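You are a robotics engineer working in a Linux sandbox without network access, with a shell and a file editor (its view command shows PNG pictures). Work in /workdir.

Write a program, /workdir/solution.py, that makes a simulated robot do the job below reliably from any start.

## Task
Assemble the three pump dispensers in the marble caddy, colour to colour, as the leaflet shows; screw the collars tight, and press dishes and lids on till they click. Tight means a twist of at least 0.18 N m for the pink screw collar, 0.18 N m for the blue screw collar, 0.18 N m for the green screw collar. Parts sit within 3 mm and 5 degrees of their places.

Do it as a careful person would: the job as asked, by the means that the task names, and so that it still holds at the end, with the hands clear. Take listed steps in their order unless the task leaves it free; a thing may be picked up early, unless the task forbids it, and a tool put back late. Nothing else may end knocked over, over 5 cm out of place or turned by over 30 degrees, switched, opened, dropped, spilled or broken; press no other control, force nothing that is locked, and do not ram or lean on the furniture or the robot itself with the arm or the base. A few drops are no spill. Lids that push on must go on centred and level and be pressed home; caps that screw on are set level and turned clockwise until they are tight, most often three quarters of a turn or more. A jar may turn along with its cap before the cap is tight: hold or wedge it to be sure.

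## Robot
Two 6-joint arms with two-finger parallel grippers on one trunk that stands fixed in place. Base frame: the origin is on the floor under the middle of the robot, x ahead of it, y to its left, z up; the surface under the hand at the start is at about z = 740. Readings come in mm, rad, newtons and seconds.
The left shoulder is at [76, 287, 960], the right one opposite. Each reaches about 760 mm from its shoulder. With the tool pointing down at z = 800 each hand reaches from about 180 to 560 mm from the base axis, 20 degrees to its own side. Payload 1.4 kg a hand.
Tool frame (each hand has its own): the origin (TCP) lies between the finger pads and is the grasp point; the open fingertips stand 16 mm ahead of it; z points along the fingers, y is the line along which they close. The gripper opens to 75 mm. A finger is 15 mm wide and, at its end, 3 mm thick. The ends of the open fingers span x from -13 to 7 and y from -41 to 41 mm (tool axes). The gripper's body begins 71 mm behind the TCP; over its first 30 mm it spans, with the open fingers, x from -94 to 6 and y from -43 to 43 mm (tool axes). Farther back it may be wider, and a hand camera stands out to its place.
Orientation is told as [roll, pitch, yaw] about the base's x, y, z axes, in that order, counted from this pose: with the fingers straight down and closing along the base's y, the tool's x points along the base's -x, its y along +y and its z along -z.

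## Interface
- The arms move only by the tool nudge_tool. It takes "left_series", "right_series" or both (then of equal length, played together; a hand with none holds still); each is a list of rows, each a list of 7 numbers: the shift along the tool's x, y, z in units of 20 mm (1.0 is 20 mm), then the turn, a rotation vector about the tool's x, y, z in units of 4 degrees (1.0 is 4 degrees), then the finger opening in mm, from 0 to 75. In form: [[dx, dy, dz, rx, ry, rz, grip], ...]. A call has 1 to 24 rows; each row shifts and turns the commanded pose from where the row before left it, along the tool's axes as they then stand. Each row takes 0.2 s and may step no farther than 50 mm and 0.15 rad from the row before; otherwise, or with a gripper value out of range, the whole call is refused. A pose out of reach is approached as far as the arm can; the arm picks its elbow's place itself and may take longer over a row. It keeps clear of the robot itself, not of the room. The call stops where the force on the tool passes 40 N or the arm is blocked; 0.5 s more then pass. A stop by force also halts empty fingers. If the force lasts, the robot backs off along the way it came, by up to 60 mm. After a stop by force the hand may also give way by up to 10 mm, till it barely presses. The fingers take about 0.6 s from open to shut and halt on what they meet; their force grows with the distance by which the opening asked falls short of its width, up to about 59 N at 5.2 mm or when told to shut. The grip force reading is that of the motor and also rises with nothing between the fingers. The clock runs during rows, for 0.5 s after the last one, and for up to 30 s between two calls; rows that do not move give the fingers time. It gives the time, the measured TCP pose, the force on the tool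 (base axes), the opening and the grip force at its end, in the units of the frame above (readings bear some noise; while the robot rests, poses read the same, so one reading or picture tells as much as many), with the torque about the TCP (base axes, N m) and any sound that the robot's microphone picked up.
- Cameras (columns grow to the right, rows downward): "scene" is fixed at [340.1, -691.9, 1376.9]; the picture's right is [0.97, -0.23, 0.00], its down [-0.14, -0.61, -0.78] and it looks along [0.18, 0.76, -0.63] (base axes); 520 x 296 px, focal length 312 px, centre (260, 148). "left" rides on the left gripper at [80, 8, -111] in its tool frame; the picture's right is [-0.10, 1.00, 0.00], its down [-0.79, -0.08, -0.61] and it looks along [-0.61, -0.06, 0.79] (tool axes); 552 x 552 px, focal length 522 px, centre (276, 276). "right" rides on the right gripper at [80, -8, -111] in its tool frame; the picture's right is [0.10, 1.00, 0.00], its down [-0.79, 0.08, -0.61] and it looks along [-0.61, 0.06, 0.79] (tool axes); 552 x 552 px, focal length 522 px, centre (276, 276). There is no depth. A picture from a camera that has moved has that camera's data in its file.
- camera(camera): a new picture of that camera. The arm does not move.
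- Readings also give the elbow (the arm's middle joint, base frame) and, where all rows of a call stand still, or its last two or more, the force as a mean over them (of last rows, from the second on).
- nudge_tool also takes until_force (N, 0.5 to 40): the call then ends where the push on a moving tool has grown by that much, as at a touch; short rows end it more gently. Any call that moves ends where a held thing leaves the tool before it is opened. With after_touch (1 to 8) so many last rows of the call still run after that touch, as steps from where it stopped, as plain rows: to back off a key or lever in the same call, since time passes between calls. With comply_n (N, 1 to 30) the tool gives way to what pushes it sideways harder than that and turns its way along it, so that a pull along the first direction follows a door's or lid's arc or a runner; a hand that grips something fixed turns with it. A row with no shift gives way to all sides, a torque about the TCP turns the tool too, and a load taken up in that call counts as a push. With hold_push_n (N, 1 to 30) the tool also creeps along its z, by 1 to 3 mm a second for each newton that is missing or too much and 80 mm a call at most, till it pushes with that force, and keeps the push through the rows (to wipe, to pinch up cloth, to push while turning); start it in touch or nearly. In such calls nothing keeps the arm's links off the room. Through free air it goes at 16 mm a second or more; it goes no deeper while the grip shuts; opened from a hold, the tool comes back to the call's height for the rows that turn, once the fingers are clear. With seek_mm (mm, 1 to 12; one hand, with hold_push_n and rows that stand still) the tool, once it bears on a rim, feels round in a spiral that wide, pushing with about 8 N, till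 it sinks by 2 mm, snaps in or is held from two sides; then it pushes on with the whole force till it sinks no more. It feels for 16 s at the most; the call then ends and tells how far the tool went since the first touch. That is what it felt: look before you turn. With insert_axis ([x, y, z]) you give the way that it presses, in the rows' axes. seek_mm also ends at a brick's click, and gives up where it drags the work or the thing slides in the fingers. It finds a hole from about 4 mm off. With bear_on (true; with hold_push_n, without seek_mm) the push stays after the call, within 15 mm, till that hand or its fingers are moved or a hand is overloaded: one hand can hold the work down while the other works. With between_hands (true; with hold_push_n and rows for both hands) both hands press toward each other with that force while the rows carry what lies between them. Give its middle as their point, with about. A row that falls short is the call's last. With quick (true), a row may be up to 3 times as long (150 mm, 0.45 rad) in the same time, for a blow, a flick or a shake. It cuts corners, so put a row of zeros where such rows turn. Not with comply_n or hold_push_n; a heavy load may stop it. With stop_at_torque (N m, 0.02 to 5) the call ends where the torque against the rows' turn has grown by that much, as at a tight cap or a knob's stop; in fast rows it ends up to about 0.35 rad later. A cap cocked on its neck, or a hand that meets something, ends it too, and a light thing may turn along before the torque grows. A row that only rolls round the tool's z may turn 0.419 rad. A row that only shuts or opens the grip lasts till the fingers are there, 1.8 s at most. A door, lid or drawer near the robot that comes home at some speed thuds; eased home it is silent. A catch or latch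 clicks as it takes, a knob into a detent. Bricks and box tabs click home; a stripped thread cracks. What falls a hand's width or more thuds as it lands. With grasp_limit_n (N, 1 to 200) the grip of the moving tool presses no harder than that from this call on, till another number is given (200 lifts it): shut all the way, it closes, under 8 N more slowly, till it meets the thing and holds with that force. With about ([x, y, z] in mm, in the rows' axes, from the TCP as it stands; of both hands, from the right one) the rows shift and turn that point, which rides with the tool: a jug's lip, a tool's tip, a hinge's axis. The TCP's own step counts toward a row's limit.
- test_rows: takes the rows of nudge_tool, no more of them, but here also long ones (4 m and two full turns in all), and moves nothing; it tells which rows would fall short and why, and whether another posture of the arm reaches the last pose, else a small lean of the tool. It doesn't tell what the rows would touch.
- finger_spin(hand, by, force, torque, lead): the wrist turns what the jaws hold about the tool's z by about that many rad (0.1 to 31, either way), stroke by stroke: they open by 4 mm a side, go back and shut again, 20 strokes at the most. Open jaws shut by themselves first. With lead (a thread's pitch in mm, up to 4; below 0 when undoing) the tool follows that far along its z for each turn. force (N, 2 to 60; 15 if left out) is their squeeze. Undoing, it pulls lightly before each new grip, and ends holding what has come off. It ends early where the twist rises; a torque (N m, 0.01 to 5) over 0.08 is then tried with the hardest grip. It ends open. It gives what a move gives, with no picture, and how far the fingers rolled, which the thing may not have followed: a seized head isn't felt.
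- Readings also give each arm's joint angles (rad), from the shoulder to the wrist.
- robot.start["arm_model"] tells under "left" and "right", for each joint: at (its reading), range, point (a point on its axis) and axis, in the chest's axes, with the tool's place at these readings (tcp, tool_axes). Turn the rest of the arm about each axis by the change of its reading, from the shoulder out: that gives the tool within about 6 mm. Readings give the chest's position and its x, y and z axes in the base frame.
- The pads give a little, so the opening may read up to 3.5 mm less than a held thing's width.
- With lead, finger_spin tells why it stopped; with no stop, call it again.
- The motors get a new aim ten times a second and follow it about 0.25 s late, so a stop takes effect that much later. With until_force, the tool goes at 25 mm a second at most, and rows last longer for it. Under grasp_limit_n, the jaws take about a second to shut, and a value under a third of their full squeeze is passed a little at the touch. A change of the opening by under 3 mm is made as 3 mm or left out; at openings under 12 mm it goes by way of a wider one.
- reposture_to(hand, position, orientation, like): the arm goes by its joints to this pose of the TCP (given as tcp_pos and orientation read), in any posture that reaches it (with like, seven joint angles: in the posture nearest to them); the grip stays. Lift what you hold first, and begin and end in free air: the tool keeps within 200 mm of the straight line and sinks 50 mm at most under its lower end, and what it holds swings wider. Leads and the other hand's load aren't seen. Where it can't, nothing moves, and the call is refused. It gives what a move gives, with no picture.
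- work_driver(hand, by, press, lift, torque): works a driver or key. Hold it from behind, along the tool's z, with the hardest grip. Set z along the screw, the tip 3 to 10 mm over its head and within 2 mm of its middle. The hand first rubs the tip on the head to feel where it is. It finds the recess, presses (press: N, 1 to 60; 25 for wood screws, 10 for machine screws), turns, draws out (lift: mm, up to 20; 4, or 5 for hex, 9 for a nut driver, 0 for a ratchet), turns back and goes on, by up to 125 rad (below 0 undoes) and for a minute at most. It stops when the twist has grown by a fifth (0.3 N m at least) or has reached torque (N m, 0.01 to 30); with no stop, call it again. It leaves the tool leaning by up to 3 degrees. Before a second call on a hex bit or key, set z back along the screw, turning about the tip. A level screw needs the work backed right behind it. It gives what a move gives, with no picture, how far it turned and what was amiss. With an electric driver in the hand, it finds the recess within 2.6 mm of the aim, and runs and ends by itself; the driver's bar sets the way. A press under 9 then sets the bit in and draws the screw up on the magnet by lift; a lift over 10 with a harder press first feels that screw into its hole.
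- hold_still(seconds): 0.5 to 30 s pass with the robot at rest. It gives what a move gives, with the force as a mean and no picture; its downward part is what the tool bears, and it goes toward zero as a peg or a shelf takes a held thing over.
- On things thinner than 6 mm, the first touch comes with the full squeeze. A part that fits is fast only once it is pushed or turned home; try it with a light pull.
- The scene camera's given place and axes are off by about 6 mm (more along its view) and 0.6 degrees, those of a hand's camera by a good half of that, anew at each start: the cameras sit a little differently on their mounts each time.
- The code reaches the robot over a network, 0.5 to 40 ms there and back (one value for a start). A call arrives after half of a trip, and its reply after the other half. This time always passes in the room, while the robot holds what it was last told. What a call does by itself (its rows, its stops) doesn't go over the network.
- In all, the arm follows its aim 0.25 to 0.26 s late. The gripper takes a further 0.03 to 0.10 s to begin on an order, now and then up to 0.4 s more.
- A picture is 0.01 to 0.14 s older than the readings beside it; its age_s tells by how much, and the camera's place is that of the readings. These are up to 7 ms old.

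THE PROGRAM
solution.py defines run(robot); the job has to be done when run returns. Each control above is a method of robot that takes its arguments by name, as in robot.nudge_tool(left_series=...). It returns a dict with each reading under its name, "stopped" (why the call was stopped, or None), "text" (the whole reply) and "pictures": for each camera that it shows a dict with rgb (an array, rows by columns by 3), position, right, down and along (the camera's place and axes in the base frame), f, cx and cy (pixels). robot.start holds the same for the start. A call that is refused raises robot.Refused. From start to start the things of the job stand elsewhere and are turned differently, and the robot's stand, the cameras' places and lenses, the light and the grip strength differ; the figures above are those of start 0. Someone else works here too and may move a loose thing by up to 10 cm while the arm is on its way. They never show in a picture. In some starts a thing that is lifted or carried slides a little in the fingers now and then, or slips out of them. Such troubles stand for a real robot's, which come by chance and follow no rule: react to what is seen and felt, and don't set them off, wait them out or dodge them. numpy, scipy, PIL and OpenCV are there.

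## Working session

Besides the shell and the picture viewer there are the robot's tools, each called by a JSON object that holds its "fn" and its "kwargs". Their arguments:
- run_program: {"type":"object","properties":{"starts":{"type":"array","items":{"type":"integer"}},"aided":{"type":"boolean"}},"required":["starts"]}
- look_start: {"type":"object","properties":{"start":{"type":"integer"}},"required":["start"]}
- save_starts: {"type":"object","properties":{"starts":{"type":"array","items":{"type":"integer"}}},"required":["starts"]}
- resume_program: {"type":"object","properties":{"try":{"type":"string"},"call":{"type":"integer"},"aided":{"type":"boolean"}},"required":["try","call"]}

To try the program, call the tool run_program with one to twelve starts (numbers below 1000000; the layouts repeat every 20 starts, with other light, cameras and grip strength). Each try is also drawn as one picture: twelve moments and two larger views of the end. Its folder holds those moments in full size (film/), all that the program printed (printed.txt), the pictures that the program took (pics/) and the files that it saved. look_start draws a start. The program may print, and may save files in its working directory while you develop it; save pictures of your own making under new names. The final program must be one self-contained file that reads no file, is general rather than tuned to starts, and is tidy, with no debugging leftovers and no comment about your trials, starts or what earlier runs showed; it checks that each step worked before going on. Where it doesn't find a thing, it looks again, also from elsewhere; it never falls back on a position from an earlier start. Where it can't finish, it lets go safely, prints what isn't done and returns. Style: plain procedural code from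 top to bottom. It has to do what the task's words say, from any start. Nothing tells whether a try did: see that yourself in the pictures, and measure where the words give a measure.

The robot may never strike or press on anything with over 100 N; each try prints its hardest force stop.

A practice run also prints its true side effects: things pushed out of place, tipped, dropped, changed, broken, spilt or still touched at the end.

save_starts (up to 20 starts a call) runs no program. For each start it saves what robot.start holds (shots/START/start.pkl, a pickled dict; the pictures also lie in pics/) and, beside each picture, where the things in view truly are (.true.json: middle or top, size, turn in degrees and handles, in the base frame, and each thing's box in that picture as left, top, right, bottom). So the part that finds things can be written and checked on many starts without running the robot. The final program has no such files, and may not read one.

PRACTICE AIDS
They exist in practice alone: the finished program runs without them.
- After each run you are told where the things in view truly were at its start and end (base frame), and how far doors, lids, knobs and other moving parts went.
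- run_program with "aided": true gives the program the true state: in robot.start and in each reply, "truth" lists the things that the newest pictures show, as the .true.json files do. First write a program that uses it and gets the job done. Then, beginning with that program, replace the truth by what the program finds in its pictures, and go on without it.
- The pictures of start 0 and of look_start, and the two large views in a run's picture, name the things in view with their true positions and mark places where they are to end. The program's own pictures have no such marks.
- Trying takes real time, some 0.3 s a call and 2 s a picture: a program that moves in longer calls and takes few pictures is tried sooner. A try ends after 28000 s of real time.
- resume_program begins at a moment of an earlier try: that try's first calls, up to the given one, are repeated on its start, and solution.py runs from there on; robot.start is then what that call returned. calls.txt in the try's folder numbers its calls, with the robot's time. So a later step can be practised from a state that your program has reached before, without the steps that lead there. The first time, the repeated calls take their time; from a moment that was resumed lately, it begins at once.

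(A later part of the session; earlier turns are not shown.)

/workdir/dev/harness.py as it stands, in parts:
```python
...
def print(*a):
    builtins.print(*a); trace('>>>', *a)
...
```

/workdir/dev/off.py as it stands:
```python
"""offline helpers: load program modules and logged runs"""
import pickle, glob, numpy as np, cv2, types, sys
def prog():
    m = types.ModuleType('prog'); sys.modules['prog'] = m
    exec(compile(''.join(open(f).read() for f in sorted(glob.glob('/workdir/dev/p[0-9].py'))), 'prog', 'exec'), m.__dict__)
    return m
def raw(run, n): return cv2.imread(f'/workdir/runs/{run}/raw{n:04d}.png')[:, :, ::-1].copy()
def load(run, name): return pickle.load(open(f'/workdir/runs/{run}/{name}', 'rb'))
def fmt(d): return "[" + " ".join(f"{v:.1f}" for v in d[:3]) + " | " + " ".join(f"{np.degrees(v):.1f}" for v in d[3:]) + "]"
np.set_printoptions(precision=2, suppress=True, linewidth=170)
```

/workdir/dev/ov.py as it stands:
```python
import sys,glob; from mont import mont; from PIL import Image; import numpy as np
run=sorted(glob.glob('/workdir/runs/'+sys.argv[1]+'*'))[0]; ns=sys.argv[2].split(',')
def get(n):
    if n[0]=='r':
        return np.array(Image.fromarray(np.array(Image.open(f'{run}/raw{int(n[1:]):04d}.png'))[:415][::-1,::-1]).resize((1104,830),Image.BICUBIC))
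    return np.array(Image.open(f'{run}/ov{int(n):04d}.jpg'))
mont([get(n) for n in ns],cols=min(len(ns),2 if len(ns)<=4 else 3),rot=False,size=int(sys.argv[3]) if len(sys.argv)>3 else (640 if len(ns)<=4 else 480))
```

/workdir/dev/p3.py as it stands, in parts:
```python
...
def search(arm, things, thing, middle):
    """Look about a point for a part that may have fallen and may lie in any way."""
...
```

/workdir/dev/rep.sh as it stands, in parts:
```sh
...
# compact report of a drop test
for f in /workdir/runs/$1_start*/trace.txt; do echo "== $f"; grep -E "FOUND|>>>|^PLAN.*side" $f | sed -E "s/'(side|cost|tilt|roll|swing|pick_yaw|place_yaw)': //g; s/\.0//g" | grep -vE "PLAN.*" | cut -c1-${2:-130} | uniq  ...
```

{"fn": "run_program", "kwargs": {"starts": [101,102,103,104,105,106,107,108], "aided": true}}

```text
start 101: the program ran to its end; ended at 1400 s after 752 calls; force stops 0; side effects: none; picture: runs/029_start101/film.png
truly, at the start (base frame, mm): marble dispenser caddy middle [483.0, 40.0, 753.0], turned -90.0 degrees; pink square bottle middle [500.0, 363.0, 789.0], turned -98.0 degrees; pink pump core middle [380.0, 304.0, 795.0], turned -98.0 degrees; blue square bottle middle [489.0, 289.0, 789.0], turned -98.0 degrees; blue pump core middle [401.0, 453.0, 795.0], turned -98.0 degrees; green square bottle middle [510.0, 437.0, 789.0], turned -98.0 degrees; green pump core middle [391.0, 378.0, 795.0], turned -98.0 degrees; pink screw collar middle [365.0, -177.0, 758.0], turned -90.0 degrees; steel pump dish middle [443.0, -177.0, 757.0], turned -90.0 degrees; pink dust lid middle [521.0, -327.0, 767.0], turned -90.0 degrees; blue screw collar middle [365.0, -252.0, 758.0], turned -90.0 degrees; steel pump dish middle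 [443.0, -252.0, 757.0], turned -90.0 degrees; blue dust lid middle [521.0, -177.0, 767.0], turned -90.0 degrees; green screw collar middle [365.0, -327.0, 758.0], turned -90.0 degrees; steel pump dish middle [443.0, -327.0, 757.0], turned -90.0 degrees; green dust lid middle [521.0, -252.0, 767.0], turned -90.0 degrees
truly, at the end (base frame, mm): marble dispenser caddy middle [523.0, 38.0, 753.0], turned -93.0 degrees; pink square bottle middle [530.0, 106.0, 789.0], turned -93.0 degrees; pink pump core middle [531.0, 106.0, 813.0], turned -115.0 degrees; blue square bottle middle [527.0, 38.0, 789.0], turned -93.0 degrees; blue pump core middle [527.0, 38.0, 813.0], turned -161.0 degrees; green square bottle middle [523.0, -30.0, 789.0], turned -93.0 degrees; green pump core middle [523.0, -30.0, 813.0], turned -93.0 degrees; pink dust lid middle [530.0, 106.0, 854.0], turned -44.0 degrees; blue dust lid middle [527.0, 38.0, 854.0], turned -68.0 degrees; green dust lid middle [523.0, -30.0, 854.0], turned -63.0 degrees; left pump dispenser parts board middle [449.0, 369.0, 762.0], turned -98.0 degrees; right pump dispenser parts board middle [443.0, -252.0, 744.0], turned -90.0 degrees
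scene (95, 0)
caddy now ([523.0, 39.0, 753.0], -93.0, 0)
the green bottle needs another grasp
the pink bottle is not where it was
All three dispensers are assembled.
cpu 149 calls 752

start 102: the program ran to its end; ended at 3263 s after 1185 calls; force stops 0; side effects: none; picture: runs/029_start102/film.png
truly, at the start (base frame, mm): marble dispenser caddy middle [483.0, 40.0, 753.0], turned -90.0 degrees; pink square bottle middle [494.0, 366.0, 789.0], turned -89.0 degrees; pink pump core middle [384.0, 290.0, 795.0], turned -89.0 degrees; blue square bottle middle [494.0, 291.0, 789.0], turned -89.0 degrees; blue pump core middle [383.0, 440.0, 795.0], turned -89.0 degrees; green square bottle middle [493.0, 441.0, 789.0], turned -89.0 degrees; green pump core middle [384.0, 365.0, 795.0], turned -89.0 degrees; pink screw collar middle [342.0, -175.0, 758.0], turned -87.0 degrees; steel pump dish middle [419.0, -171.0, 757.0], turned -87.0 degrees; pink dust lid middle [506.0, -316.0, 767.0], turned -87.0 degrees; blue screw collar middle [346.0, -250.0, 758.0], turned -87.0 degrees; steel pump dish middle [424.0, -246.0, 757.0], turned -87.0 degrees; blue dust lid middle [497.0, -166.0, 767.0], turned -87.0 degrees; green screw collar middle [350.0, -325.0, 758.0], turned -87.0 degrees; steel pump dish middle [428.0, -320.0, 757.0], turned -87.0 degrees; green dust lid middle [502.0, -241.0, 767.0], turned -87.0 degrees
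truly, at the end (base frame, mm): marble dispenser caddy middle [483.0, 40.0, 753.0], turned -90.0 degrees; pink square bottle middle [487.0, 108.0, 789.0], turned -90.0 degrees; blue square bottle middle [487.0, 40.0, 789.0], turned -90.0 degrees; blue pump core middle [487.0, 40.0, 813.0], turned -136.0 degrees; green square bottle middle [487.0, -28.0, 789.0], turned -90.0 degrees; green pump core middle [487.0, -28.0, 813.0], turned -136.0 degrees; pink screw collar middle [487.0, 108.0, 831.0], turned -105.0 degrees; steel pump dish middle [487.0, 40.0, 859.0], turned -137.0 degrees; pink dust lid middle [506.0, -317.0, 767.0], turned -86.0 degrees; blue screw collar middle [487.0, 40.0, 831.0], turned 11.0 degrees; steel pump dish middle [423.0, -245.0, 757.0], turned -87.0 degrees; blue dust lid middle [678.0, -404.0, 759.0], turned -75.0 degrees; green screw collar middle [413.0, -178.0, 758.0], turned -71.0 degrees; steel pump dish middle [520.0, -285.0, 759.0], turned 169.0 degrees; green dust lid middle [536.0, -237.0, 767.0], turned -82.0 degrees; left pump dispenser parts board middle [443.0, 365.0, 762.0], turned -89.0 degrees
scene drop
dropped pink collar u=0.2
dropped blue collar u=0.2
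dropped green collar u=0.6
there is no way to take the green collar to its place
the green collar can't be found
there is no way to take the green collar to its place
the green collar can't be found
there is no way to take the green collar to its place
the green collar can't be found
the green collar can't be found
there is no way to take the green collar to its place
the green collar can't be found
the fingers missed the pink dish
the right hand did not get through (held back)
dropped pink dish u=0.2
the pink dish is not where it was
there is no way to take the pink dish to its place
dropped blue dish u=0.2
the blue dish is not where it was
there is no way to take the pink dish to its place
there is no way to take the pink dish to its place
there is no way to take the pink dish to its place
there is no way to take the pink dish to its place
there is no way to take the pink dish to its place
dropped blue lid u=0.4
the blue lid can't be found
the blue lid can't be found
the blue lid can't be found
the blue lid can't be found
the blue lid can't be found
the blue lid can't be found
the blue lid can't be found
there is no way to take the blue lid to its place
there is no way to take the blue lid to its place
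Not fitted: green collar, pink dish, green dish, pink lid, blue lid, green lid
cpu 2121 calls 1185

start 103: the program ran to its end; ended at 1858 s after 791 calls; force stops 0; side effects: none; picture: runs/029_start103/film.png
truly, at the start (base frame, mm): marble dispenser caddy middle [483.0, 40.0, 753.0], turned -90.0 degrees; pink square bottle middle [510.0, 365.0, 789.0], turned -95.0 degrees; pink pump core middle [395.0, 299.0, 795.0], turned -95.0 degrees; blue square bottle middle [504.0, 290.0, 789.0], turned -95.0 degrees; blue pump core middle [407.0, 448.0, 795.0], turned -95.0 degrees; green square bottle middle [516.0, 440.0, 789.0], turned -95.0 degrees; green pump core middle [401.0, 374.0, 795.0], turned -95.0 degrees; pink screw collar middle [363.0, -180.0, 758.0], turned -87.0 degrees; steel pump dish middle [441.0, -176.0, 757.0], turned -87.0 degrees; pink dust lid middle [527.0, -321.0, 767.0], turned -87.0 degrees; blue screw collar middle [367.0, -255.0, 758.0], turned -87.0 degrees; steel pump dish middle [445.0, -251.0, 757.0], turned -87.0 degrees; blue dust lid middle [519.0, -171.0, 767.0], turned -87.0 degrees; green screw collar middle [371.0, -330.0, 758.0], turned -87.0 degrees; steel pump dish middle [449.0, -325.0, 757.0], turned -87.0 degrees; green dust lid middle [523.0, -246.0, 767.0], turned -87.0 degrees
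truly, at the end (base frame, mm): marble dispenser caddy middle [484.0, 40.0, 753.0], turned -90.0 degrees; pink square bottle middle [487.0, 109.0, 789.0], turned -90.0 degrees; pink pump core middle [487.0, 109.0, 813.0], turned -117.0 degrees; blue square bottle middle [488.0, 40.0, 789.0], turned -90.0 degrees; blue pump core middle [487.0, 40.0, 813.0], turned -157.0 degrees; green square bottle middle [488.0, -27.0, 789.0], turned -90.0 degrees; green pump core middle [488.0, -27.0, 813.0], turned -145.0 degrees; pink screw collar middle [353.0, 2.0, 759.0], turned -135.0 degrees; steel pump dish middle [280.0, -196.0, 749.0], turned -56.0 degrees; pink dust lid middle [527.0, -321.0, 767.0], turned -87.0 degrees; blue screw collar middle [488.0, 40.0, 831.0], turned -79.0 degrees; steel pump dish middle [487.0, 40.0, 859.0], turned 16.0 degrees; blue dust lid middle [519.0, -171.0, 767.0], turned -87.0 degrees; green screw collar middle [488.0, -27.0, 831.0], turned -45.0 degrees; steel pump dish middle [449.0, -325.0, 757.0], turned -87.0 degrees; green dust lid middle [523.0, -246.0, 767.0], turned -87.0 degrees
scene drop
the green bottle is not where it was
dropped pink collar u=0.4
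the right hand did not get through (held back)
the right hand did not get through (held back)
the right hand did not get through (held back)
the right hand did not get through (held back)
dropped blue collar u=0.2
dropped green collar u=0.0
the right hand did not get through (held back)
the pink collar can't be found
the right hand did not get through (held back)
the pink collar can't be found
the right hand did not get through (held back)
dropped blue dish u=0.0
dropped green dish u=0.2
there is no way to take the green dish to its place
there is no way to take the green dish to its place
there is no way to take the green dish to its place
there is no way to take the green dish to its place
there is no way to take the green dish to its place
 ~~~^^^^^^^^^^^^^^^^^^^^^^^^^^^^^^^^^^^^
  File "solution.py", line 1664, in fit
    return _fit(arms, things, thing)
  File "solution.py", line 1523, in fit
    recover(arms[thing.side], things, thing)
    ~~~~~~~^^^^^^^^^^^^^^^^^^^^^^^^^^^^^^^^^
  File "solution.py", line 1513, in recover
    find_part(arm, things, thing)
    ~~~~~~~~~^^^^^^^^^^^^^^^^^^^^
  File "solution.py", line 1715, in find_part
    trace('FOUND', thing.name, None if thing.pose is None else (middle_of(thing.shape, thing.pose).round().tolist(), round(lean_of(thing.pose) / DEG), 'seated' * thing.seated), 'truth', cands, f'{time.process_time() - t:.0f}s {arm.robot.n - n} calls')
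                                                                                                                                                       ~~~~~~~~~^~~~~~~~~~~~~~
TypeError: can't multiply sequence by non-int of type 'numpy.bool'

cpu 659 calls 791

start 104: the program ran to its end; ended at 1294 s after 696 calls; force stops 0; side effects: none; picture: runs/029_start104/film.png
truly, at the start (base frame, mm): marble dispenser caddy middle [483.0, 40.0, 753.0], turned -90.0 degrees; pink square bottle middle [518.0, 350.0, 789.0], turned -93.0 degrees; pink pump core middle [404.0, 282.0, 795.0], turned -93.0 degrees; blue square bottle middle [514.0, 275.0, 789.0], turned -93.0 degrees; blue pump core middle [413.0, 431.0, 795.0], turned -93.0 degrees; green square bottle middle [523.0, 425.0, 789.0], turned -93.0 degrees; green pump core middle [409.0, 356.0, 795.0], turned -93.0 degrees; pink screw collar middle [366.0, -170.0, 758.0], turned -93.0 degrees; steel pump dish middle [444.0, -174.0, 757.0], turned -93.0 degrees; pink dust lid middle [515.0, -328.0, 767.0], turned -93.0 degrees; blue screw collar middle [363.0, -245.0, 758.0], turned -93.0 degrees; steel pump dish middle [440.0, -249.0, 757.0], turned -93.0 degrees; blue dust lid middle [522.0, -178.0, 767.0], turned -93.0 degrees; green screw collar middle [359.0, -320.0, 758.0], turned -93.0 degrees; steel pump dish middle [437.0, -324.0, 757.0], turned -93.0 degrees; green dust lid middle [518.0, -253.0, 767.0], turned -93.0 degrees
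truly, at the end (base frame, mm): marble dispenser caddy middle [506.0, 57.0, 753.0], turned -95.0 degrees; pink square bottle middle [516.0, 125.0, 789.0], turned -95.0 degrees; pink pump core middle [516.0, 125.0, 813.0], turned -117.0 degrees; blue square bottle middle [510.0, 57.0, 789.0], turned -95.0 degrees; blue pump core middle [510.0, 57.0, 813.0], turned -140.0 degrees; green square bottle middle [504.0, -11.0, 789.0], turned -95.0 degrees; pink screw collar middle [516.0, 125.0, 831.0], turned 3.0 degrees; pink dust lid middle [516.0, 125.0, 854.0], turned -46.0 degrees; blue screw collar middle [510.0, 57.0, 831.0], turned -153.0 degrees; blue dust lid middle [510.0, 57.0, 854.0], turned -68.0 degrees; green screw collar middle [504.0, -11.0, 831.0], turned -144.0 degrees; green dust lid middle [504.0, -11.0, 854.0], turned -65.0 degrees; left pump dispenser parts board middle [467.0, 352.0, 762.0], turned -93.0 degrees; right pump dispenser parts board middle [440.0, -249.0, 744.0], turned -93.0 degrees
scene (65, 65)
caddy now ([506.0, 57.0, 753.0], -95.0, 0)
All three dispensers are assembled.
cpu 134 calls 696

start 105: the program ran to its end; ended at 2806 s after 1050 calls; force stops 0; side effects: none; picture: runs/029_start105/film.png
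truly, at the start (base frame, mm): marble dispenser caddy middle [483.0, 40.0, 753.0], turned -90.0 degrees; pink square bottle middle [502.0, 377.0, 789.0], turned -76.0 degrees; pink pump core middle [413.0, 277.0, 795.0], turned -76.0 degrees; blue square bottle middle [520.0, 304.0, 789.0], turned -76.0 degrees; blue pump core middle [377.0, 423.0, 795.0], turned -76.0 degrees; green square bottle middle [484.0, 449.0, 789.0], turned -76.0 degrees; green pump core middle [395.0, 350.0, 795.0], turned -76.0 degrees; pink screw collar middle [365.0, -177.0, 758.0], turned -90.0 degrees; steel pump dish middle [443.0, -177.0, 757.0], turned -90.0 degrees; pink dust lid middle [521.0, -327.0, 767.0], turned -90.0 degrees; blue screw collar middle [365.0, -252.0, 758.0], turned -90.0 degrees; steel pump dish middle [443.0, -252.0, 757.0], turned -90.0 degrees; blue dust lid middle [521.0, -177.0, 767.0], turned -90.0 degrees; green screw collar middle [365.0, -327.0, 758.0], turned -90.0 degrees; steel pump dish middle [443.0, -327.0, 757.0], turned -90.0 degrees; green dust lid middle [521.0, -252.0, 767.0], turned -90.0 degrees
truly, at the end (base frame, mm): marble dispenser caddy middle [483.0, 40.0, 753.0], turned -90.0 degrees; pink square bottle middle [487.0, 108.0, 789.0], turned -90.0 degrees; pink pump core middle [487.0, 108.0, 813.0], turned -96.0 degrees; blue square bottle middle [487.0, 40.0, 789.0], turned -90.0 degrees; green square bottle middle [487.0, -28.0, 789.0], turned -90.0 degrees; green pump core middle [486.0, -28.0, 813.0], turned -121.0 degrees; pink screw collar middle [482.0, -89.0, 759.0], turned 69.0 degrees; steel pump dish middle [450.0, -175.0, 757.0], turned -92.0 degrees; pink dust lid middle [525.0, -326.0, 767.0], turned -91.0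 degrees; blue screw collar middle [487.0, 40.0, 831.0], turned 113.0 degrees; steel pump dish middle [487.0, 41.0, 859.0], turned -119.0 degrees; blue dust lid middle [857.0, -293.0, 759.0], turned -137.0 degrees; green screw collar middle [266.0, -315.0, 750.0], turned -82.0 degrees; steel pump dish middle [447.0, -325.0, 757.0], turned -91.0 degrees; green dust lid middle [526.0, -251.0, 767.0], turned -91.0 degrees; left pump dispenser parts board middle [453.0, 365.0, 762.0], turned -76.0 degrees
scene drop
dropped pink collar u=0.4
there is no way to take the pink collar to its place
there is no way to take the pink collar to its place
there is no way to take the pink collar to its place
there is no way to take the pink collar to its place
dropped blue collar u=0.0
the blue collar is not where it was
the right hand did not get through (held back)
dropped green collar u=0.0
the green collar can't be found
the green collar can't be found
the green collar can't be found
the right hand did not get through (held back)
there is no way to take the pink collar to its place
there is no way to take the pink collar to its place
there is no way to take the pink collar to its place
there is no way to take the pink collar to its place
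the pink collar can't be found
the green collar can't be found
the green collar can't be found
the green collar can't be found
the green collar can't be found
the green collar can't be found
dropped blue dish u=0.2
dropped blue lid u=0.6
the blue lid can't be found
the blue lid can't be found
the blue lid can't be found
the blue lid can't be found
the blue lid can't be found
the blue lid can't be found
the blue lid can't be found
the blue lid can't be found
the blue lid can't be found
Not fitted: pink collar, green collar, pink dish, green dish, pink lid, blue lid, green lid
cpu 1630 calls 1050

start 106: the program ran to its end; ended at 1346 s after 726 calls; force stops 0; side effects: none; picture: runs/029_start106/film.png
truly, at the start (base frame, mm): marble dispenser caddy middle [483.0, 40.0, 753.0], turned -90.0 degrees; pink square bottle middle [497.0, 369.0, 789.0], turned -89.0 degrees; pink pump core middle [387.0, 293.0, 795.0], turned -89.0 degrees; blue square bottle middle [497.0, 294.0, 789.0], turned -89.0 degrees; blue pump core middle [386.0, 443.0, 795.0], turned -89.0 degrees; green square bottle middle [496.0, 444.0, 789.0], turned -89.0 degrees; green pump core middle [387.0, 368.0, 795.0], turned -89.0 degrees; pink screw collar middle [365.0, -177.0, 758.0], turned -90.0 degrees; steel pump dish middle [443.0, -177.0, 757.0], turned -90.0 degrees; pink dust lid middle [521.0, -327.0, 767.0], turned -90.0 degrees; blue screw collar middle [365.0, -252.0, 758.0], turned -90.0 degrees; steel pump dish middle [443.0, -252.0, 757.0], turned -90.0 degrees; blue dust lid middle [521.0, -177.0, 767.0], turned -90.0 degrees; green screw collar middle [365.0, -327.0, 758.0], turned -90.0 degrees; steel pump dish middle [443.0, -327.0, 757.0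], turned -90.0 degrees; green dust lid middle [521.0, -252.0, 767.0], turned -90.0 degrees
truly, at the end (base frame, mm): marble dispenser caddy middle [516.0, 11.0, 753.0], turned -89.0 degrees; pink square bottle middle [519.0, 79.0, 789.0], turned -90.0 degrees; pink pump core middle [520.0, 79.0, 813.0], turned -113.0 degrees; blue square bottle middle [520.0, 11.0, 789.0], turned -89.0 degrees; blue pump core middle [521.0, 11.0, 813.0], turned -142.0 degrees; green square bottle middle [522.0, -57.0, 789.0], turned -89.0 degrees; green pump core middle [522.0, -57.0, 813.0], turned -83.0 degrees; pink dust lid middle [519.0, 79.0, 854.0], turned -47.0 degrees; blue dust lid middle [520.0, 11.0, 854.0], turned -55.0 degrees; green dust lid middle [522.0, -57.0, 854.0], turned -68.0 degrees; left pump dispenser parts board middle [446.0, 368.0, 762.0], turned -89.0 degrees; right pump dispenser parts board middle [443.0, -252.0, 744.0], turned -90.0 degrees
scene (65, -65)
caddy now ([516.0, 11.0, 753.0], -89.0, 0)
the green bottle needs another grasp
the right hand did not get through (stopped in row 9 (right hand): the held thing left the tool; the commanded pose is now the measured one)
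All three dispensers are assembled.
cpu 141 calls 726

start 107: the program ran to its end; ended at 1292 s after 703 calls; force stops 0; side effects: none; picture: runs/029_start107/film.png
truly, at the start (base frame, mm): marble dispenser caddy middle [483.0, 40.0, 753.0], turned -90.0 degrees; pink square bottle middle [487.0, 358.0, 789.0], turned -110.0 degrees; pink pump core middle [358.0, 325.0, 795.0], turned -110.0 degrees; blue square bottle middle [462.0, 288.0, 789.0], turned -110.0 degrees; blue pump core middle [409.0, 466.0, 795.0], turned -110.0 degrees; green square bottle middle [513.0, 429.0, 789.0], turned -110.0 degrees; green pump core middle [384.0, 395.0, 795.0], turned -110.0 degrees; pink screw collar middle [365.0, -177.0, 758.0], turned -90.0 degrees; steel pump dish middle [443.0, -177.0, 757.0], turned -90.0 degrees; pink dust lid middle [521.0, -327.0, 767.0], turned -90.0 degrees; blue screw collar middle [365.0, -252.0, 758.0], turned -90.0 degrees; steel pump dish middle [443.0, -252.0, 757.0], turned -90.0 degrees; blue dust lid middle [521.0, -177.0, 767.0], turned -90.0 degrees; green screw collar middle [365.0, -327.0, 758.0], turned -90.0 degrees; steel pump dish middle [443.0, -327.0, 757.0], turned -90.0 degrees; green dust lid middle [521.0, -252.0, 767.0], turned -90.0 degrees
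truly, at the end (base frame, mm): marble dispenser caddy middle [475.0, 54.0, 753.0], turned -90.0 degrees; pink square bottle middle [479.0, 122.0, 789.0], turned -90.0 degrees; pink pump core middle [479.0, 122.0, 813.0], turned -135.0 degrees; blue square bottle middle [479.0, 54.0, 789.0], turned -90.0 degrees; blue pump core middle [479.0, 54.0, 813.0], turned -165.0 degrees; green square bottle middle [479.0, -14.0, 789.0], turned -90.0 degrees; green pump core middle [479.0, -14.0, 813.0], turned -160.0 degrees; pink screw collar middle [479.0, 122.0, 831.0], turned -5.0 degrees; pink dust lid middle [479.0, 122.0, 854.0], turned -43.0 degrees; blue screw collar middle [479.0, 54.0, 831.0], turned 4.0 degrees; blue dust lid middle [479.0, 54.0, 854.0], turned -64.0 degrees; green screw collar middle [479.0, -14.0, 831.0], turned -66.0 degrees; green dust lid middle [479.0, -14.0, 854.0], turned -62.0 degrees; left pump dispenser parts board middle [439.0, 375.0, 762.0], turned -110.0 degrees; right pump dispenser parts board middle [443.0, -252.0, 744.0], turned -90.0 degrees
scene (-60, 70)
caddy now ([475.0, 54.0, 753.0], -90.0, 0)
All three dispensers are assembled.
cpu 130 calls 703

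start 108: the program ran to its end; ended at 1400 s after 702 calls; force stops 2, the hardest at 42 N; side effects: pump collar pink on the floor; picture: runs/029_start108/film.png
truly, at the start (base frame, mm): marble dispenser caddy middle [483.0, 40.0, 753.0], turned -90.0 degrees; pink square bottle middle [490.0, 316.0, 789.0], turned -109.0 degrees; pink pump core middle [361.0, 282.0, 795.0], turned -109.0 degrees; blue square bottle middle [465.0, 245.0, 789.0], turned -109.0 degrees; green square bottle middle [515.0, 387.0, 789.0], turned -109.0 degrees; pink screw collar middle [365.0, -177.0, 758.0], turned -90.0 degrees; steel pump dish middle [443.0, -177.0, 757.0], turned -90.0 degrees; pink dust lid middle [521.0, -327.0, 767.0], turned -90.0 degrees; blue screw collar middle [365.0, -252.0, 758.0], turned -90.0 degrees; steel pump dish middle [443.0, -252.0, 757.0], turned -90.0 degrees; blue dust lid middle [521.0, -177.0, 767.0], turned -90.0 degrees; green screw collar middle [365.0, -327.0, 758.0], turned -90.0 degrees; steel pump dish middle [443.0, -327.0, 757.0], turned -90.0 degrees; green dust lid middle [521.0, -252.0, 767.0], turned -90.0 degrees; right pump dispenser parts board middle [443.0, -252.0, 744.0], turned -90.0 degrees; left pump dispenser parts board middle [443.0, 333.0, 762.0], turned -109.0 degrees
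truly, at the end (base frame, mm): marble dispenser caddy middle [483.0, 40.0, 753.0], turned -90.0 degrees; pink square bottle middle [487.0, 108.0, 789.0], turned -90.0 degrees; blue square bottle middle [488.0, 40.0, 789.0], turned -90.0 degrees; blue pump core middle [488.0, 40.0, 813.0], turned -159.0 degrees; green square bottle middle [487.0, -28.0, 789.0], turned -90.0 degrees; pink screw collar middle [-482.0, 622.0, 19.0], turned -103.0 degrees; pink dust lid middle [522.0, -328.0, 767.0], turned -90.0 degrees; blue screw collar middle [488.0, 40.0, 831.0], turned 83.0 degrees; steel pump dish middle [447.0, -255.0, 757.0], turned -90.0 degrees; blue dust lid middle [488.0, 40.0, 854.0], turned 129.0 degrees; green screw collar middle [487.0, -28.0, 837.0], turned 27.0 degrees; steel pump dish middle [444.0, -328.0, 757.0], turned -90.0 degrees; green dust lid middle [523.0, -253.0, 767.0], turned -90.0 degrees; left pump dispenser parts board middle [442.0, 332.0, 762.0], turned -109.0 degrees; right pump dispenser parts board middle [445.0, -253.0, 744.0], turned -90.0 degrees
scene drop
dropped pink collar u=0.6
there is no way to take the pink collar to its place
the pink collar can't be found
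the pink collar can't be found
the pink collar can't be found
dropped blue collar u=0.4
dropped green collar u=0.2
the left hand did not get through (stopped in row 6 (left hand): the force on the tool passed its limit at 42 N (the readings are from after the stop); the commanded pose is now the measured one)
the left hand did not get through (stopped in row 4 (left hand): the force on the tool passed its limit at 41 N (the readings are from after the stop); the commanded pose is now the measured one)
the left hand did not get through (held back)
the green collar is not in the fingers as it should be
the right hand did not get through (out of reach)
the right hand did not get through (out of reach)
the right hand did not get through (out of reach)
the right hand did not get through (out of reach)
the right hand did not get through (out of reach)
the left hand did not get through (out of reach)
the left hand did not get through (out of reach)
the left hand did not get through (out of reach)
the left hand did not get through (out of reach)
the left hand did not get through (out of reach)
the left hand did not get through (out of reach)
dropped blue dish u=0.0
dropped blue lid u=0.2
the right hand did not get through (held back)
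Not fitted: pink collar, green collar, pink dish, green dish, pink lid, green lid
cpu 303 calls 702
```

```bash
cd /workdir; grep -n -B14 -A22 "left the tool" runs/029_start106/trace.txt | cut -c1-190 | head -60
```

```text
900-  INSPECT [-0.8 -0.7 0.6 | 0.3 -0.4 0.0] truth ([519.0, 79.0, 854.0], -47.0, 0) ([519.0, 79.0, 789.0], -90.0, 0)
901-CHECKPOINT lid_blue 642
902-PLAN blue lid {'side': 'right', 'cost': 5.2, 'tilt': 30.0, 'roll': 0.0, 'swing': 0.0, 'pick_yaw': 14.3, 'place_yaw': 33.8} 2.4s
903- #644 t=1212 tool [ 518.16 -182.78  834.98] open 60.5
904-     blue lid ok q 1.00 n 60 tint 1.00 [0.8 1.8 0.0 | -0.1 -0.0 -0.0]
905- #646 t=1214 tool [ 516.65 -182.8   795.52] open 60.5
906-     blue lid ok q 1.00 n 81 tint 1.00 [0.2 0.6 -0.4 | -0.2 0.0 0.0]
907- #648 t=1216 tool [ 517.6  -181.2   776.48] open 60.5
908-     blue lid ok q 1.00 n 80 tint 1.00 [-0.4 0.3 -0.0 | 0.0 -0.1 0.0]
909-  grip 37.7 38.7 part in tool [0.61 0.19 0.35]
910- #650 t=1218 tool [ 517.72 -180.79  774.68] open 37.7
911-     blue lid ok q 0.97 n 53 tint 0.75 [-0.1 0.1 0.5 | -0.1 0.1 0.0]
912- #652 t=1220 tool [ 515.63 -181.46  809.9 ] open 37.7
913-     blue lid ok q 0.97 n 52 tint 0.75 [0.3 0.1 -0.2 | 0.1 -0.1 0.0]
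914:  !653 stopped in row 9 (right hand): the held thing left the tool; the commanded pose is now the measured one thud
915:>>> the right hand did not get through (stopped in row 9 (right hand): the held thing left the tool; the commanded pose is now the measured one)
916- #657 t=1229 tool [ 427.95 -194.82  951.27] open 51.2
917- #659 t=1236 tool [ 468.45 -148.17  906.9 ] open 51.2
918- #661 t=1240 tool [ 458.05 -186.72  900.35] open 51.2
919- #663 t=1245 tool [ 492.09 -226.31  906.45] open 51.2
920-FOUND blue lid ([513.0, -185.0, 769.0], 0, '') truth [([512.0, -179.0, 767.0], -89.0, 0)] 4s 8 calls
921-PLAN blue lid {'side': 'right', 'cost': 6.0, 'tilt': 35.0, 'roll': 0.0, 'swing': 0.0, 'pick_yaw': -15.7, 'place_yaw': 33.8} 2.4s
922- #666 t=1254 tool [ 508.35 -184.24  826.96] open 60.2
923-     blue lid ok q 0.98 n 63 tint 1.00 [-0.6 2.9 -0.4 | -0.1 -0.0 -0.0]
924- #668 t=1256 tool [ 507.74 -179.3   794.94] open 60.2
925-     blue lid ok q 1.00 n 80 tint 1.00 [0.6 0.3 -0.2 | -0.2 0.0 0.0]
926- #670 t=1258 tool [ 508.88 -179.75  775.52] open 60.2
927-     blue lid ok q 0.95 n 77 tint 0.62 [0.1 -0.7 -0.2 | -0.2 0.0 -0.0]
928-  grip 37.6 39.1 part in tool [ 0.54 -1.24 -0.14]
929- #672 t=1260 tool [ 507.78 -180.49  774.02] open 37.6
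930-     blue lid ok q 0.92 n 49 tint 0.62 [0.0 -0.1 0.7 | -0.1 0.1 0.1]
931- #674 t=1262 tool [ 504.7  -181.3   809.86] open 37.6
932-     blue lid ok q 1.00 n 52 tint 0.62 [0.3 -0.1 -0.1 | -0.0 -0.3 -0.1]
933- #676 t=1267 tool [530.91 -30.9  920.68] open 37.6
934-     blue lid ok q 0.96 n 51 tint 0.75 [0.1 0.2 -0.1 | 0.2 -0.0 0.0]
935-     caddy ok q 0.94 n 222 tint 0.50 [0.7 -1.1 -0.5 | -0.3 0.3 0.1]
936-     blue bottle ok q 0.95 n 122 tint 1.00 [-0.3 0.3 0.5 | 0.4 -0.1 -0.2]
937- #679 t=1271 tool [517.44   6.57 903.52] open 37.6
```

```bash
cd /workdir; sed -n '/DROP green collar/,/CHECKPOINT dish_blue/p' runs/029_start108/trace.txt | grep -v "ok q" | sed -E "s/'(side|cost|tilt|roll|swing|pick_yaw|place_yaw)': //g" | cut -c1-170 | head -60; cat > /tmp/t5.py <<'E'
from off import *
import re
run=sys.argv[1]; a,b=map(int,sys.argv[2:4])
L=load(run,'log.pkl')
for name,kw,r in L[a-1:b]:
    if name!='nudge_tool': continue
    side='left' if 'left_series' in kw else 'right'
    m=re.search(r'[^.\n]*(would meet|out of reach)[^.\n]*',r['text'])
    print(r['n'],side,len(kw[side+'_series']),np.round(r[side+'_tcp_pos']),np.round(np.degrees(r[side+'_orientation'])),np.round(np.array(r[side+'_joint angles'])[[0,1,3,4,5,6]],2),np.round(r[side+'_wrist_force']),m.group(0)[-130:] if m else '')
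E
```

```text
DROP green collar 0.2 15 [ 368.59 -263.21  905.45]
>>> dropped green collar u=0.2
 #460 t=920 tool [ 269.41 -255.44  951.67] open 50.4
 #462 t=927 tool [ 313.32 -221.49  890.17] open 50.4
 #464 t=931 tool [ 298.95 -254.47  887.02] open 50.4
 #466 t=935 tool [ 318.8  -299.66  889.35] open 50.4
FOUND green collar ([350.0, -263.0, 760.0], 180, '') truth [([367.0, -266.0, 758.0], -99.0, 180)] 4s 8 calls
PLAN green collar None 1.6s
PLAN green collar {'right', 12.7, 140.0, 0.0, 0.0, 97.3, 0.0} 0.3s
PLAN green collar None 1.7s
PLAN green collar {'right', 11.6, 140.0, 0.0, 0.0, -82.7, 45.0} 0.3s
PLAN green collar None 1.7s
PLAN green collar {'right', 14.6, 140.0, 0.0, 0.0, 97.3, -45.0} 0.3s
PLAN green collar None 1.7s
PLAN green collar {'right', 11.3, 140.0, 0.0, 0.0, 97.3, 90.0} 0.4s
PLAN green collar None 1.9s
PLAN green collar {'right', 13.7, 140.0, 0.0, 0.0, 97.3, 0.0} 0.2s
PLAN green collar None 1.6s
PLAN green collar {'right', 11.6, 140.0, 0.0, 0.0, 97.3, 45.0} 0.3s
PLAN green collar None 1.7s
PLAN green collar {'right', 11.7, 140.0, 0.0, 0.0, 97.3, 90.0} 0.5s
PLAN green collar {'left', 15.3, 50.0, 0.0, 0.0, 90.0, 7.0} 1.6s
 #468 t=958 tool [ 351.08 -259.19  817.48] open 59.5
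 #470 t=960 tool [ 347.17 -260.87  785.54] open 59.5
 #472 t=962 tool [ 348.84 -260.65  769.87] open 59.3
 #474 t=964 tool [ 349.05 -259.65  769.23] open 59.3
 #476 t=966 tool [ 349.58 -259.96  768.97] open 59.3
  grip 37.0 37.0 part in tool [-6.39  1.15  8.25]
 #479 t=969 tool [ 352.09 -259.4   770.64] open 37.0
 #481 t=972 tool [ 351.52 -258.72  794.85] open 37.0
  push 3.0 rows 18 F [-0.4, -0.6, 0.2] T [0.02, 0.03, 0.05] yaw 89
PLAN green collar {'left', 15.4, 50.0, 0.0, 0.0, 90.0, -23.0} 2.0s
 #491 t=1005 tool [373.51  69.82 819.9 ] open 59.8
 #493 t=1007 tool [373.01  64.26 786.13] open 59.8
 #495 t=1009 tool [373.16  64.2  784.29] open 58.8
 #497 t=1011 tool [373.71  63.88 780.99] open 58.3
  !498 stopped in row 6 (left hand): the force on the tool passed its limit at 42 N (the readings are from after the stop); the commanded pose is now the measured one Non
>>> the left hand did not get through (stopped in row 6 (left hand): the force on the tool passed its limit at 42 N (the readings are from after the stop); the commanded 
 #502 t=1023 tool [303.66 117.04 945.87] open 59.8
 #504 t=1030 tool [366.04 120.57 893.95] open 59.8
 #506 t=1035 tool [328.67  94.41 886.83] open 59.8
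 #508 t=1039 tool [321.15  40.22 889.87] open 59.8
FOUND green collar ([372.0, 58.0, 761.0], 90, '') truth [([391.0, 55.0, 759.0], 179.0, 90)] 5s 9 calls
PLAN green collar {'left', 17.6, 50.0, 0.0, 0.0, 90.5, -23.0} 1.8s
 #510 t=1046 tool [377.33  64.07 822.14] open 59.8
 #512 t=1049 tool [374.56  67.66 785.48] open 59.8
 #514 t=1050 tool [376.11  66.52 779.33] open 59.3
 #516 t=1052 tool [375.9   65.3  778.81] open 58.8
 #518 t=1054 tool [376.03  65.41 779.2 ] open 58.1
  !519 stopped in row 4 (left hand): the force on the tool passed its limit at 41 N (the readings are from after the stop); the commanded pose is now the measured one Non
>>> the left hand did not get through (stopped in row 4 (left hand): the force on the tool passed its limit at 41 N (the readings are from after the stop); the commanded 
 #523 t=1065 tool [245.33 133.38 948.3 ] open 59.8
 #525 t=1072 tool [360.5  117.54 893.53] open 59.8
 #527 t=1076 tool [321.49  91.01 886.1 ] open 59.8
 #529 t=1081 tool [322.    39.67 890.19] open 59.8
FOUND green collar ([372.0, 57.0, 761.0], 89, '') truth [([391.0, 55.0, 759.0], 179.0, 90)] 4s 9 calls
PLAN green collar {'left', 22.4, 55.0, 12.0, 0.0, 90.8, -23.0} 1.9s
 #531 t=1088 tool [380.55  62.5  823.79] open 59.8
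 #533 t=1090 tool [376.36  66.43 786.68] open 59.8
 #535 t=1092 tool [376.33  65.45 781.98] open 59.0
```

```bash
cd /workdir; grep CALIBRATED runs/029_start10*/trace.txt | cut -c1-230; ./py dev/ov.py 029_start108 r493,r497,r472,r476 560; ./py /tmp/t5.py 029_start108 486 500
```

```text
runs/029_start101/trace.txt:CALIBRATED right [8.0 -0.5 -1.1 | -0.1 0.0 0.2] [-0.13  0.55  0.18  3.84  2.57 -0.12] [-0.    0.   -0.38] [1.06 1.   0.9 ] [470.8   35.09 740.  ] -90.80790943563309 ([483.0, 40.0, 753.0], -90.0, 0)
runs/029_start101/trace.txt:CALIBRATED left [-5.5 -1.7 2.1 | -0.0 0.1 0.1] [-0.07 -0.3  -0.02  0.15  2.19 -1.23] [-15.49 -12.84  -0.05] [1.02 1.   0.93] [470.8   35.09 740.  ] -89.19925820371417 ([483.0, 40.0, 753.0], -90.0, 0)
runs/029_start102/trace.txt:CALIBRATED right [-1.8 -3.3 -1.1 | 0.0 0.0 0.1] [ 0.02 -0.28  0.3  -1.31  2.    2.51] [-0.   -0.    0.04] [1.1  1.   0.88] [491.26  37.04 740.  ] -90.50230699400694 ([483.0, 40.0, 753.0], -90.0, 0)
runs/029_start102/trace.txt:CALIBRATED left [-0.2 -2.5 -0.1 | -0.3 -0.1 0.2] [ 0.09 -0.3   0.8  -0.85 -2.33 -4.14] [10.29  2.68  0.4 ] [1.04 1.   0.92] [491.26  37.04 740.  ] -90.52108820285811 ([483.0, 40.0, 753.0], -90.0, 0)
runs/029_start103/trace.txt:CALIBRATED right [1.3 0.8 -0.4 | -0.2 0.1 0.0] [ 0.03 -0.6   0.18 -3.6   1.15  1.78] [ 0.    0.   -0.71] [1.   1.   0.93] [500.83  38.85 740.  ] -90.23316464472393 ([483.0, 40.0, 753.0], -90.0, 0)
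runs/029_start103/trace.txt:CALIBRATED left [2.8 1.9 -1.6 | 0.0 0.0 -0.0] [ 0.07 -0.7   0.13 -5.71  0.89  3.33] [-8.29  1.55  0.85] [1.01 1.   0.93] [500.83  38.85 740.  ] -89.9194974229205 ([483.0, 40.0, 753.0], -90.0, 0)
runs/029_start104/trace.txt:CALIBRATED right [1.8 -1.0 2.5 | -0.1 0.3 0.2] [-0.09 -0.02  0.2   2.35  1.04 -0.13] [-0.    0.   -0.14] [0.98 1.   0.99] [475.62  38.22 740.  ] -90.54451464280395 ([483.0, 40.0, 753.0], -90.0, 0)
runs/029_start104/trace.txt:CALIBRATED left [1.7 -1.0 0.4 | 0.1 0.2 -0.1] [ 0.03 -0.69  0.69 -1.36 -0.72  3.53] [-10.76   3.11   0.13] [1.03 1.   0.95] [475.62  38.22 740.  ] -90.18451500328952 ([483.0, 40.0, 753.0], -90.0, 0)
runs/029_start105/trace.txt:CALIBRATED right [3.4 -3.6 -0.9 | 0.0 0.1 -0.1] [ 0.12 -0.25  0.22 -5.26 -1.46  1.13] [0.   0.   0.43] [1.02 1.   0.98] [500.61  49.79 740.  ] -89.08319934421918 ([483.0, 40.0, 753.0], -90.0, 0)
runs/029_start105/trace.txt:CALIBRATED left [2.9 3.8 0.7 | -0.2 0.1 0.1] [-0.09 -0.46  0.54  1.45 -2.3  -2.03] [28.45 15.55 -0.27] [0.92 1.   1.03] [500.61  49.79 740.  ] -90.64934359811284 ([483.0, 40.0, 753.0], -90.0, 0)
runs/029_start106/trace.txt:CALIBRATED right [-1.6 4.8 3.1 | 0.0 -0.1 -0.2] [-0.13 -0.33  0.21 -0.4   0.64  0.02] [ 0.   -0.   -0.32] [1.07 1.   0.92] [486.34  37.54 740.  ] -90.27676095206726 ([483.0, 40.0, 753.0], -90.0, 0)
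runs/029_start106/trace.txt:CALIBRATED left [0.1 -1.5 1.4 | 0.1 -0.1 0.0] [ 0.04 -0.59 -0.03 -0.56  2.42 -0.33] [-2.21 -9.05 -0.31] [1.03 1.   0.94] [486.34  37.54 740.  ] -89.24014210748516 ([483.0, 40.0, 753.0], -90.0, 0)
runs/029_start107/trace.txt:CALIBRATED right [-3.9 -1.2 7.4 | -0.1 -0.1 0.2] [-0.14 -0.47  0.23  0.26 -1.3   1.46] [ 0.    0.   -0.79] [1.05 1.   0.94] [481.45  43.75 740.  ] -89.80342311986954 ([483.0, 40.0, 753.0], -90.0, 0)
runs/029_start107/trace.txt:CALIBRATED left [2.5 0.2 -4.4 | 0.0 0.1 0.1] [-0.04 -0.28  0.13  0.25 -1.84 -3.06] [ 2.86  8.28 -0.83] [1.04 1.   0.93] [481.45  43.75 740.  ] -90.37232550281001 ([483.0, 40.0, 753.0], -90.0, 0)
runs/029_start108/trace.txt:CALIBRATED right [-1.6 -0.2 -4.3 | 0.2 0.0 0.0] [-0.03  0.24 -0.18  4.26 -0.69  3.13] [-0.   -0.   -0.57] [1.01 1.   0.88] [466.38  45.92 740.  ] -89.82068536806258 ([483.0, 40.0, 753.0], -90.0, 0)
runs/029_start108/trace.txt:CALIBRATED left [4.3 2.7 -5.2 | 0.2 -0.1 -0.2] [-0.03  0.38  0.56  2.6   3.16 -0.68] [-8.99 -3.54 -0.42] [1.09 1.   0.86] [466.38  45.92 740.  ] -88.69015509636945 ([483.0, 40.0, 753.0], -90.0, 0)
486 right 3 [385.  57. 777.] [-10. -52.  99.] [ 0.68  0.7   1.99 -0.28  0.95 -0.71] [ 0. -0.  0.] 
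487 right 11 [384.  56. 889.] [ -9. -52.  98.] [ 0.68  0.43  1.88  0.12  0.95 -0.71] [-0. -0. -2.] 
488 right 21 [ 321. -335.  991.] [ -2. -19.   4.] [-0.13 -0.18  1.94  1.04  1.53 -0.18] [1. 1. 1.] 
489 left 24 [391.  98. 917.] [-19.  36.  69.] [0.19 0.27 2.06 0.52 0.93 1.6 ] [0. 1. 0.] 
490 left 10 [389.  65. 834.] [-3. 45. 88.] [0.26 0.53 2.16 0.16 0.83 1.93] [-0.  0. -0.] 
492 left 8 [388.  58. 801.] [-2. 45. 89.] [0.28 0.65 2.15 0.06 0.83 1.95] [-1.  0.  0.] 
494 left 6 [388.  59. 799.] [-1. 48. 89.] [0.26 0.69 2.14 0.03 0.77 1.94] [-8.  5. 16.] 
496 left 6 [389.  58. 796.] [-1. 47. 89.] [0.27 0.69 2.14 0.02 0.79 1.95] [-15.   9.  27.] 
498 left 6 [388.  58. 799.] [-1. 47. 89.] [0.27 0.68 2.14 0.04 0.79 1.94] [-0.  1.  1.] 
499 left 9 [387.  58. 895.] [-1. 46. 89.] [0.27 0.39 2.08 0.4  0.81 1.95] [ 0. -0. -0.] 
500 left 24 [320.  85. 932.] [-17. -10. -13.] [0.54 0.18 1.84 0.86 1.35 0.32] [-1. -0. -0.] 
```

View /tmp/a.png

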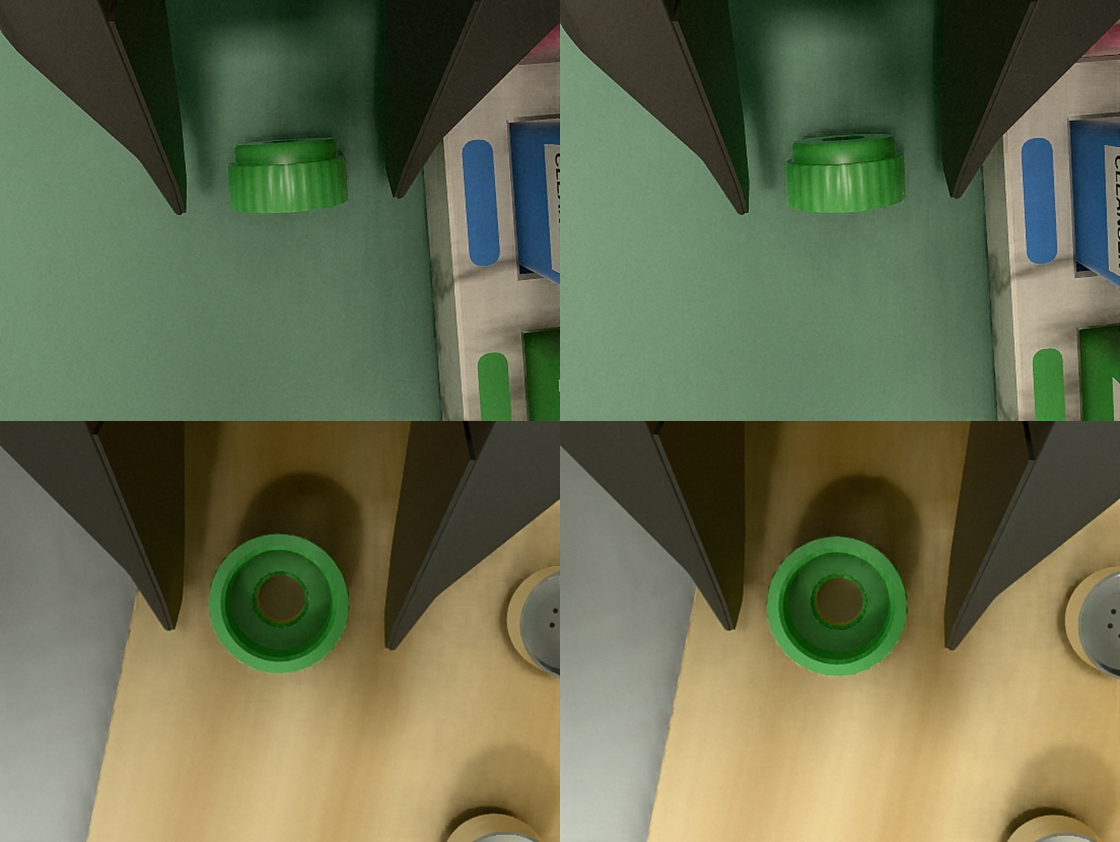

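```bash
cd /workdir; ./py /tmp/t5.py 029_start108 467 480; ./py /tmp/t5.py 029_start108 536 570 | cut -c1-250; ls runs/029_start108/film | head -20
```

```text
467 right 18 [ 364. -252.  814.] [-2. 38. 99.] [ 0.58  0.65  1.96  0.81  2.18 -1.06] [ 0. -0.  1.] 
469 right 8 [ 360. -253.  782.] [-2. 39. 99.] [ 0.59  0.74  2.    0.7   2.2  -1.05] [ 0. -0.  1.] 
471 right 6 [ 362. -253.  766.] [-2. 39. 99.] [ 0.59  0.79  1.99  0.66  2.2  -1.05] [-2. -1.  5.] 
473 right 6 [ 362. -252.  766.] [-3. 39. 98.] [ 0.59  0.79  1.98  0.66  2.19 -1.04] [-3. -0.  7.] 
475 right 6 [ 362. -252.  766.] [-3. 39. 98.] [ 0.59  0.79  1.98  0.66  2.2  -1.04] [-4. -1.  9.] 
477 right 6 [ 363. -252.  766.] [-3. 40. 98.] [ 0.59  0.8   1.97  0.67  2.21 -1.04] [-3. -0. 12.] 
478 right 3 [ 365. -252.  767.] [-3. 40. 98.] [ 0.59  0.81  1.96  0.67  2.22 -1.04] [-1. -0. 12.] 
480 right 9 [ 364. -251.  791.] [-3. 40. 98.] [ 0.6   0.73  1.97  0.74  2.22 -1.04] [-0.  1. -0.] 
536 left 5 [393.  58. 794.] [ 15.  39. 100.] [0.28 0.74 1.92 0.43 0.84 1.94] [-9.  4. 20.] 
538 left 5 [393.  57. 791.] [15. 38. 99.] [0.28 0.75 1.91 0.44 0.86 1.94] [-11.   7.  27.] 
540 left 5 [392.  57. 786.] [ 15.  38. 100.] [0.28 0.76 1.92 0.44 0.86 1.94] [-14.   9.  34.] 
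541 left 3 [405.  57. 789.] [12. 41. 98.] [0.27 0.77 1.91 0.38 0.84 1.94] [-10.   9.  30.] 
543 left 9 [406.  58. 794.] [12. 41. 98.] [0.27 0.76 1.9  0.39 0.84 1.93] [-4.  3.  8.] 
544 left 11 [404.  56. 920.] [12. 40. 98.] [0.28 0.46 1.78 0.81 0.85 1.95] [ 0. -0. -0.] 
545 left 24 [425.  -5. 914.] [ -1. -40. -21.] [0.75 0.39 1.72 0.37 1.8  0.3 ] [-1.  1.  0.] 
546 left 4 [428.  -8. 913.] [  5. -41. -28.] [0.77 0.4  1.72 0.34 1.84 0.22] [1. 1. 1.] 
548 left 10 [463. -32. 903.] [  4. -54. -28.] [ 0.77  0.46  1.82 -0.04  1.86  0.17] [-1.  0.  0.] 
549 left 7 [465. -29. 882.] [  4. -54. -28.] [ 0.76  0.5   1.86 -0.12  1.86  0.16] [0. 0. 1.] 
551 left 12 [458. -23. 849.] [  5. -49. -29.] [ 0.76  0.55  1.87 -0.11  1.84  0.17] [-0.  1.  1.] 
553 left 3 [457. -23. 850.] [  5. -49. -29.] [ 0.76  0.55  1.87 -0.11  1.84  0.17] [ 0.  0. -0.] 
554 right 2 [ 321. -336.  990.] [ -2. -19.   4.] [-0.13 -0.18  1.94  1.04  1.53 -0.18] [-1. -0.  0.] 
555 right 19 [ 405. -114.  994.] [ -0. -18.  30.] [ 0.5   0.35  1.35  1.13  1.57 -0.02] [-1. -0. -1.] right hand out of reach, approached as far as the arm can: row 11 (row 11: the arm would meet the other arm; short by 18
556 right 2 [ 405. -114.  994.] [ -0. -18.  30.] [ 0.5   0.35  1.35  1.13  1.57 -0.02] [-0. -0. -1.] 
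557 right 13 [ 405. -114.  994.] [ -0. -18.  30.] [ 0.5   0.35  1.35  1.13  1.57 -0.02] [-1. -0. -0.] right hand out of reach, approached as far as the arm can: row 3 (row 3: the arm would meet the other arm; short by 23
558 right 2 [ 405. -114.  994.] [ -0. -18.  30.] [ 0.5   0.35  1.35  1.13  1.57 -0.02] [-2. -1. -1.] 
559 right 14 [ 405. -114.  994.] [ -0. -18.  30.] [ 0.5   0.35  1.35  1.13  1.57 -0.02] [-1. -0. -0.] right hand out of reach, approached as far as the arm can: row 3 (row 3: the arm would meet the other arm; short by 34
560 right 2 [ 405. -114.  994.] [ -0. -18.  30.] [ 0.5   0.35  1.35  1.13  1.57 -0.02] [-0. -1.  0.] 
561 right 12 [ 405. -114.  994.] [ -0. -18.  30.] [ 0.5   0.35  1.35  1.13  1.57 -0.02] [-1. -1. -1.] right hand out of reach, approached as far as the arm can: row 3 (row 3: the arm would meet the other arm; short by 36
562 right 2 [ 405. -114.  994.] [ -0. -18.  30.] [ 0.5   0.35  1.35  1.13  1.57 -0.02] [ 0. -1. -0.] 
563 right 17 [ 405. -114.  994.] [ -0. -18.  30.] [ 0.5   0.35  1.35  1.13  1.57 -0.02] [-0. -0.  0.] right hand out of reach, approached as far as the arm can: row 3 (row 3: the arm would meet the other arm; short by 19
564 left 6 [457. -22. 853.] [  4. -49. -29.] [ 0.75  0.54  1.87 -0.1   1.84  0.17] [ 1. -0. -1.] left hand out of reach, approached as far as the arm can: row 1 (row 1: the arm would meet the other arm; short by 7
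565 left 6 [457. -22. 852.] [  4. -49. -29.] [ 0.75  0.54  1.87 -0.1   1.84  0.17] [ 0. -0. -0.] left hand out of reach, approached as far as the arm can: row 1 (row 1: the arm would meet the other arm; short by 10
566 left 6 [457. -22. 852.] [  4. -49. -29.] [ 0.75  0.54  1.87 -0.1   1.84  0.17] [ 0.  0. -0.] left hand out of reach, approached as far as the arm can: row 1 (row 1: the arm would meet the other arm; short by 10
567 left 6 [457. -22. 852.] [  4. -49. -29.] [ 0.75  0.54  1.87 -0.1   1.84  0.17] [ 1.  0. -0.] left hand out of reach, approached as far as the arm can: row 1 (row 1: the arm would meet the other arm; short by 11
568 left 6 [457. -22. 852.] [  4. -49. -29.] [ 0.75  0.54  1.87 -0.1   1.84  0.17] [-0. -0. -0.] left hand out of reach, approached as far as the arm can: row 1 (row 1: the arm would meet the other arm; short by 10
569 left 22 [457. -22. 852.] [  4. -49. -29.] [ 0.75  0.54  1.87 -0.1   1.84  0.17] [ 1. -1. -0.] left hand out of reach, approached as far as the arm can: row 1 (row 1: the arm would meet the other arm; short by 10
570 right 2 [ 405. -114.  994.] [ -0. -18.  30.] [ 0.5   0.35  1.35  1.13  1.57 -0.02] [ 0. -1.  0.] 
00_0s.png
01_41s.png
02_94s.png
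03_140s.png
04_199s.png
05_286s.png
06_485s.png
07_670s.png
08_876s.png
09_1030s.png
10_1213s.png
11_1400s.png
```

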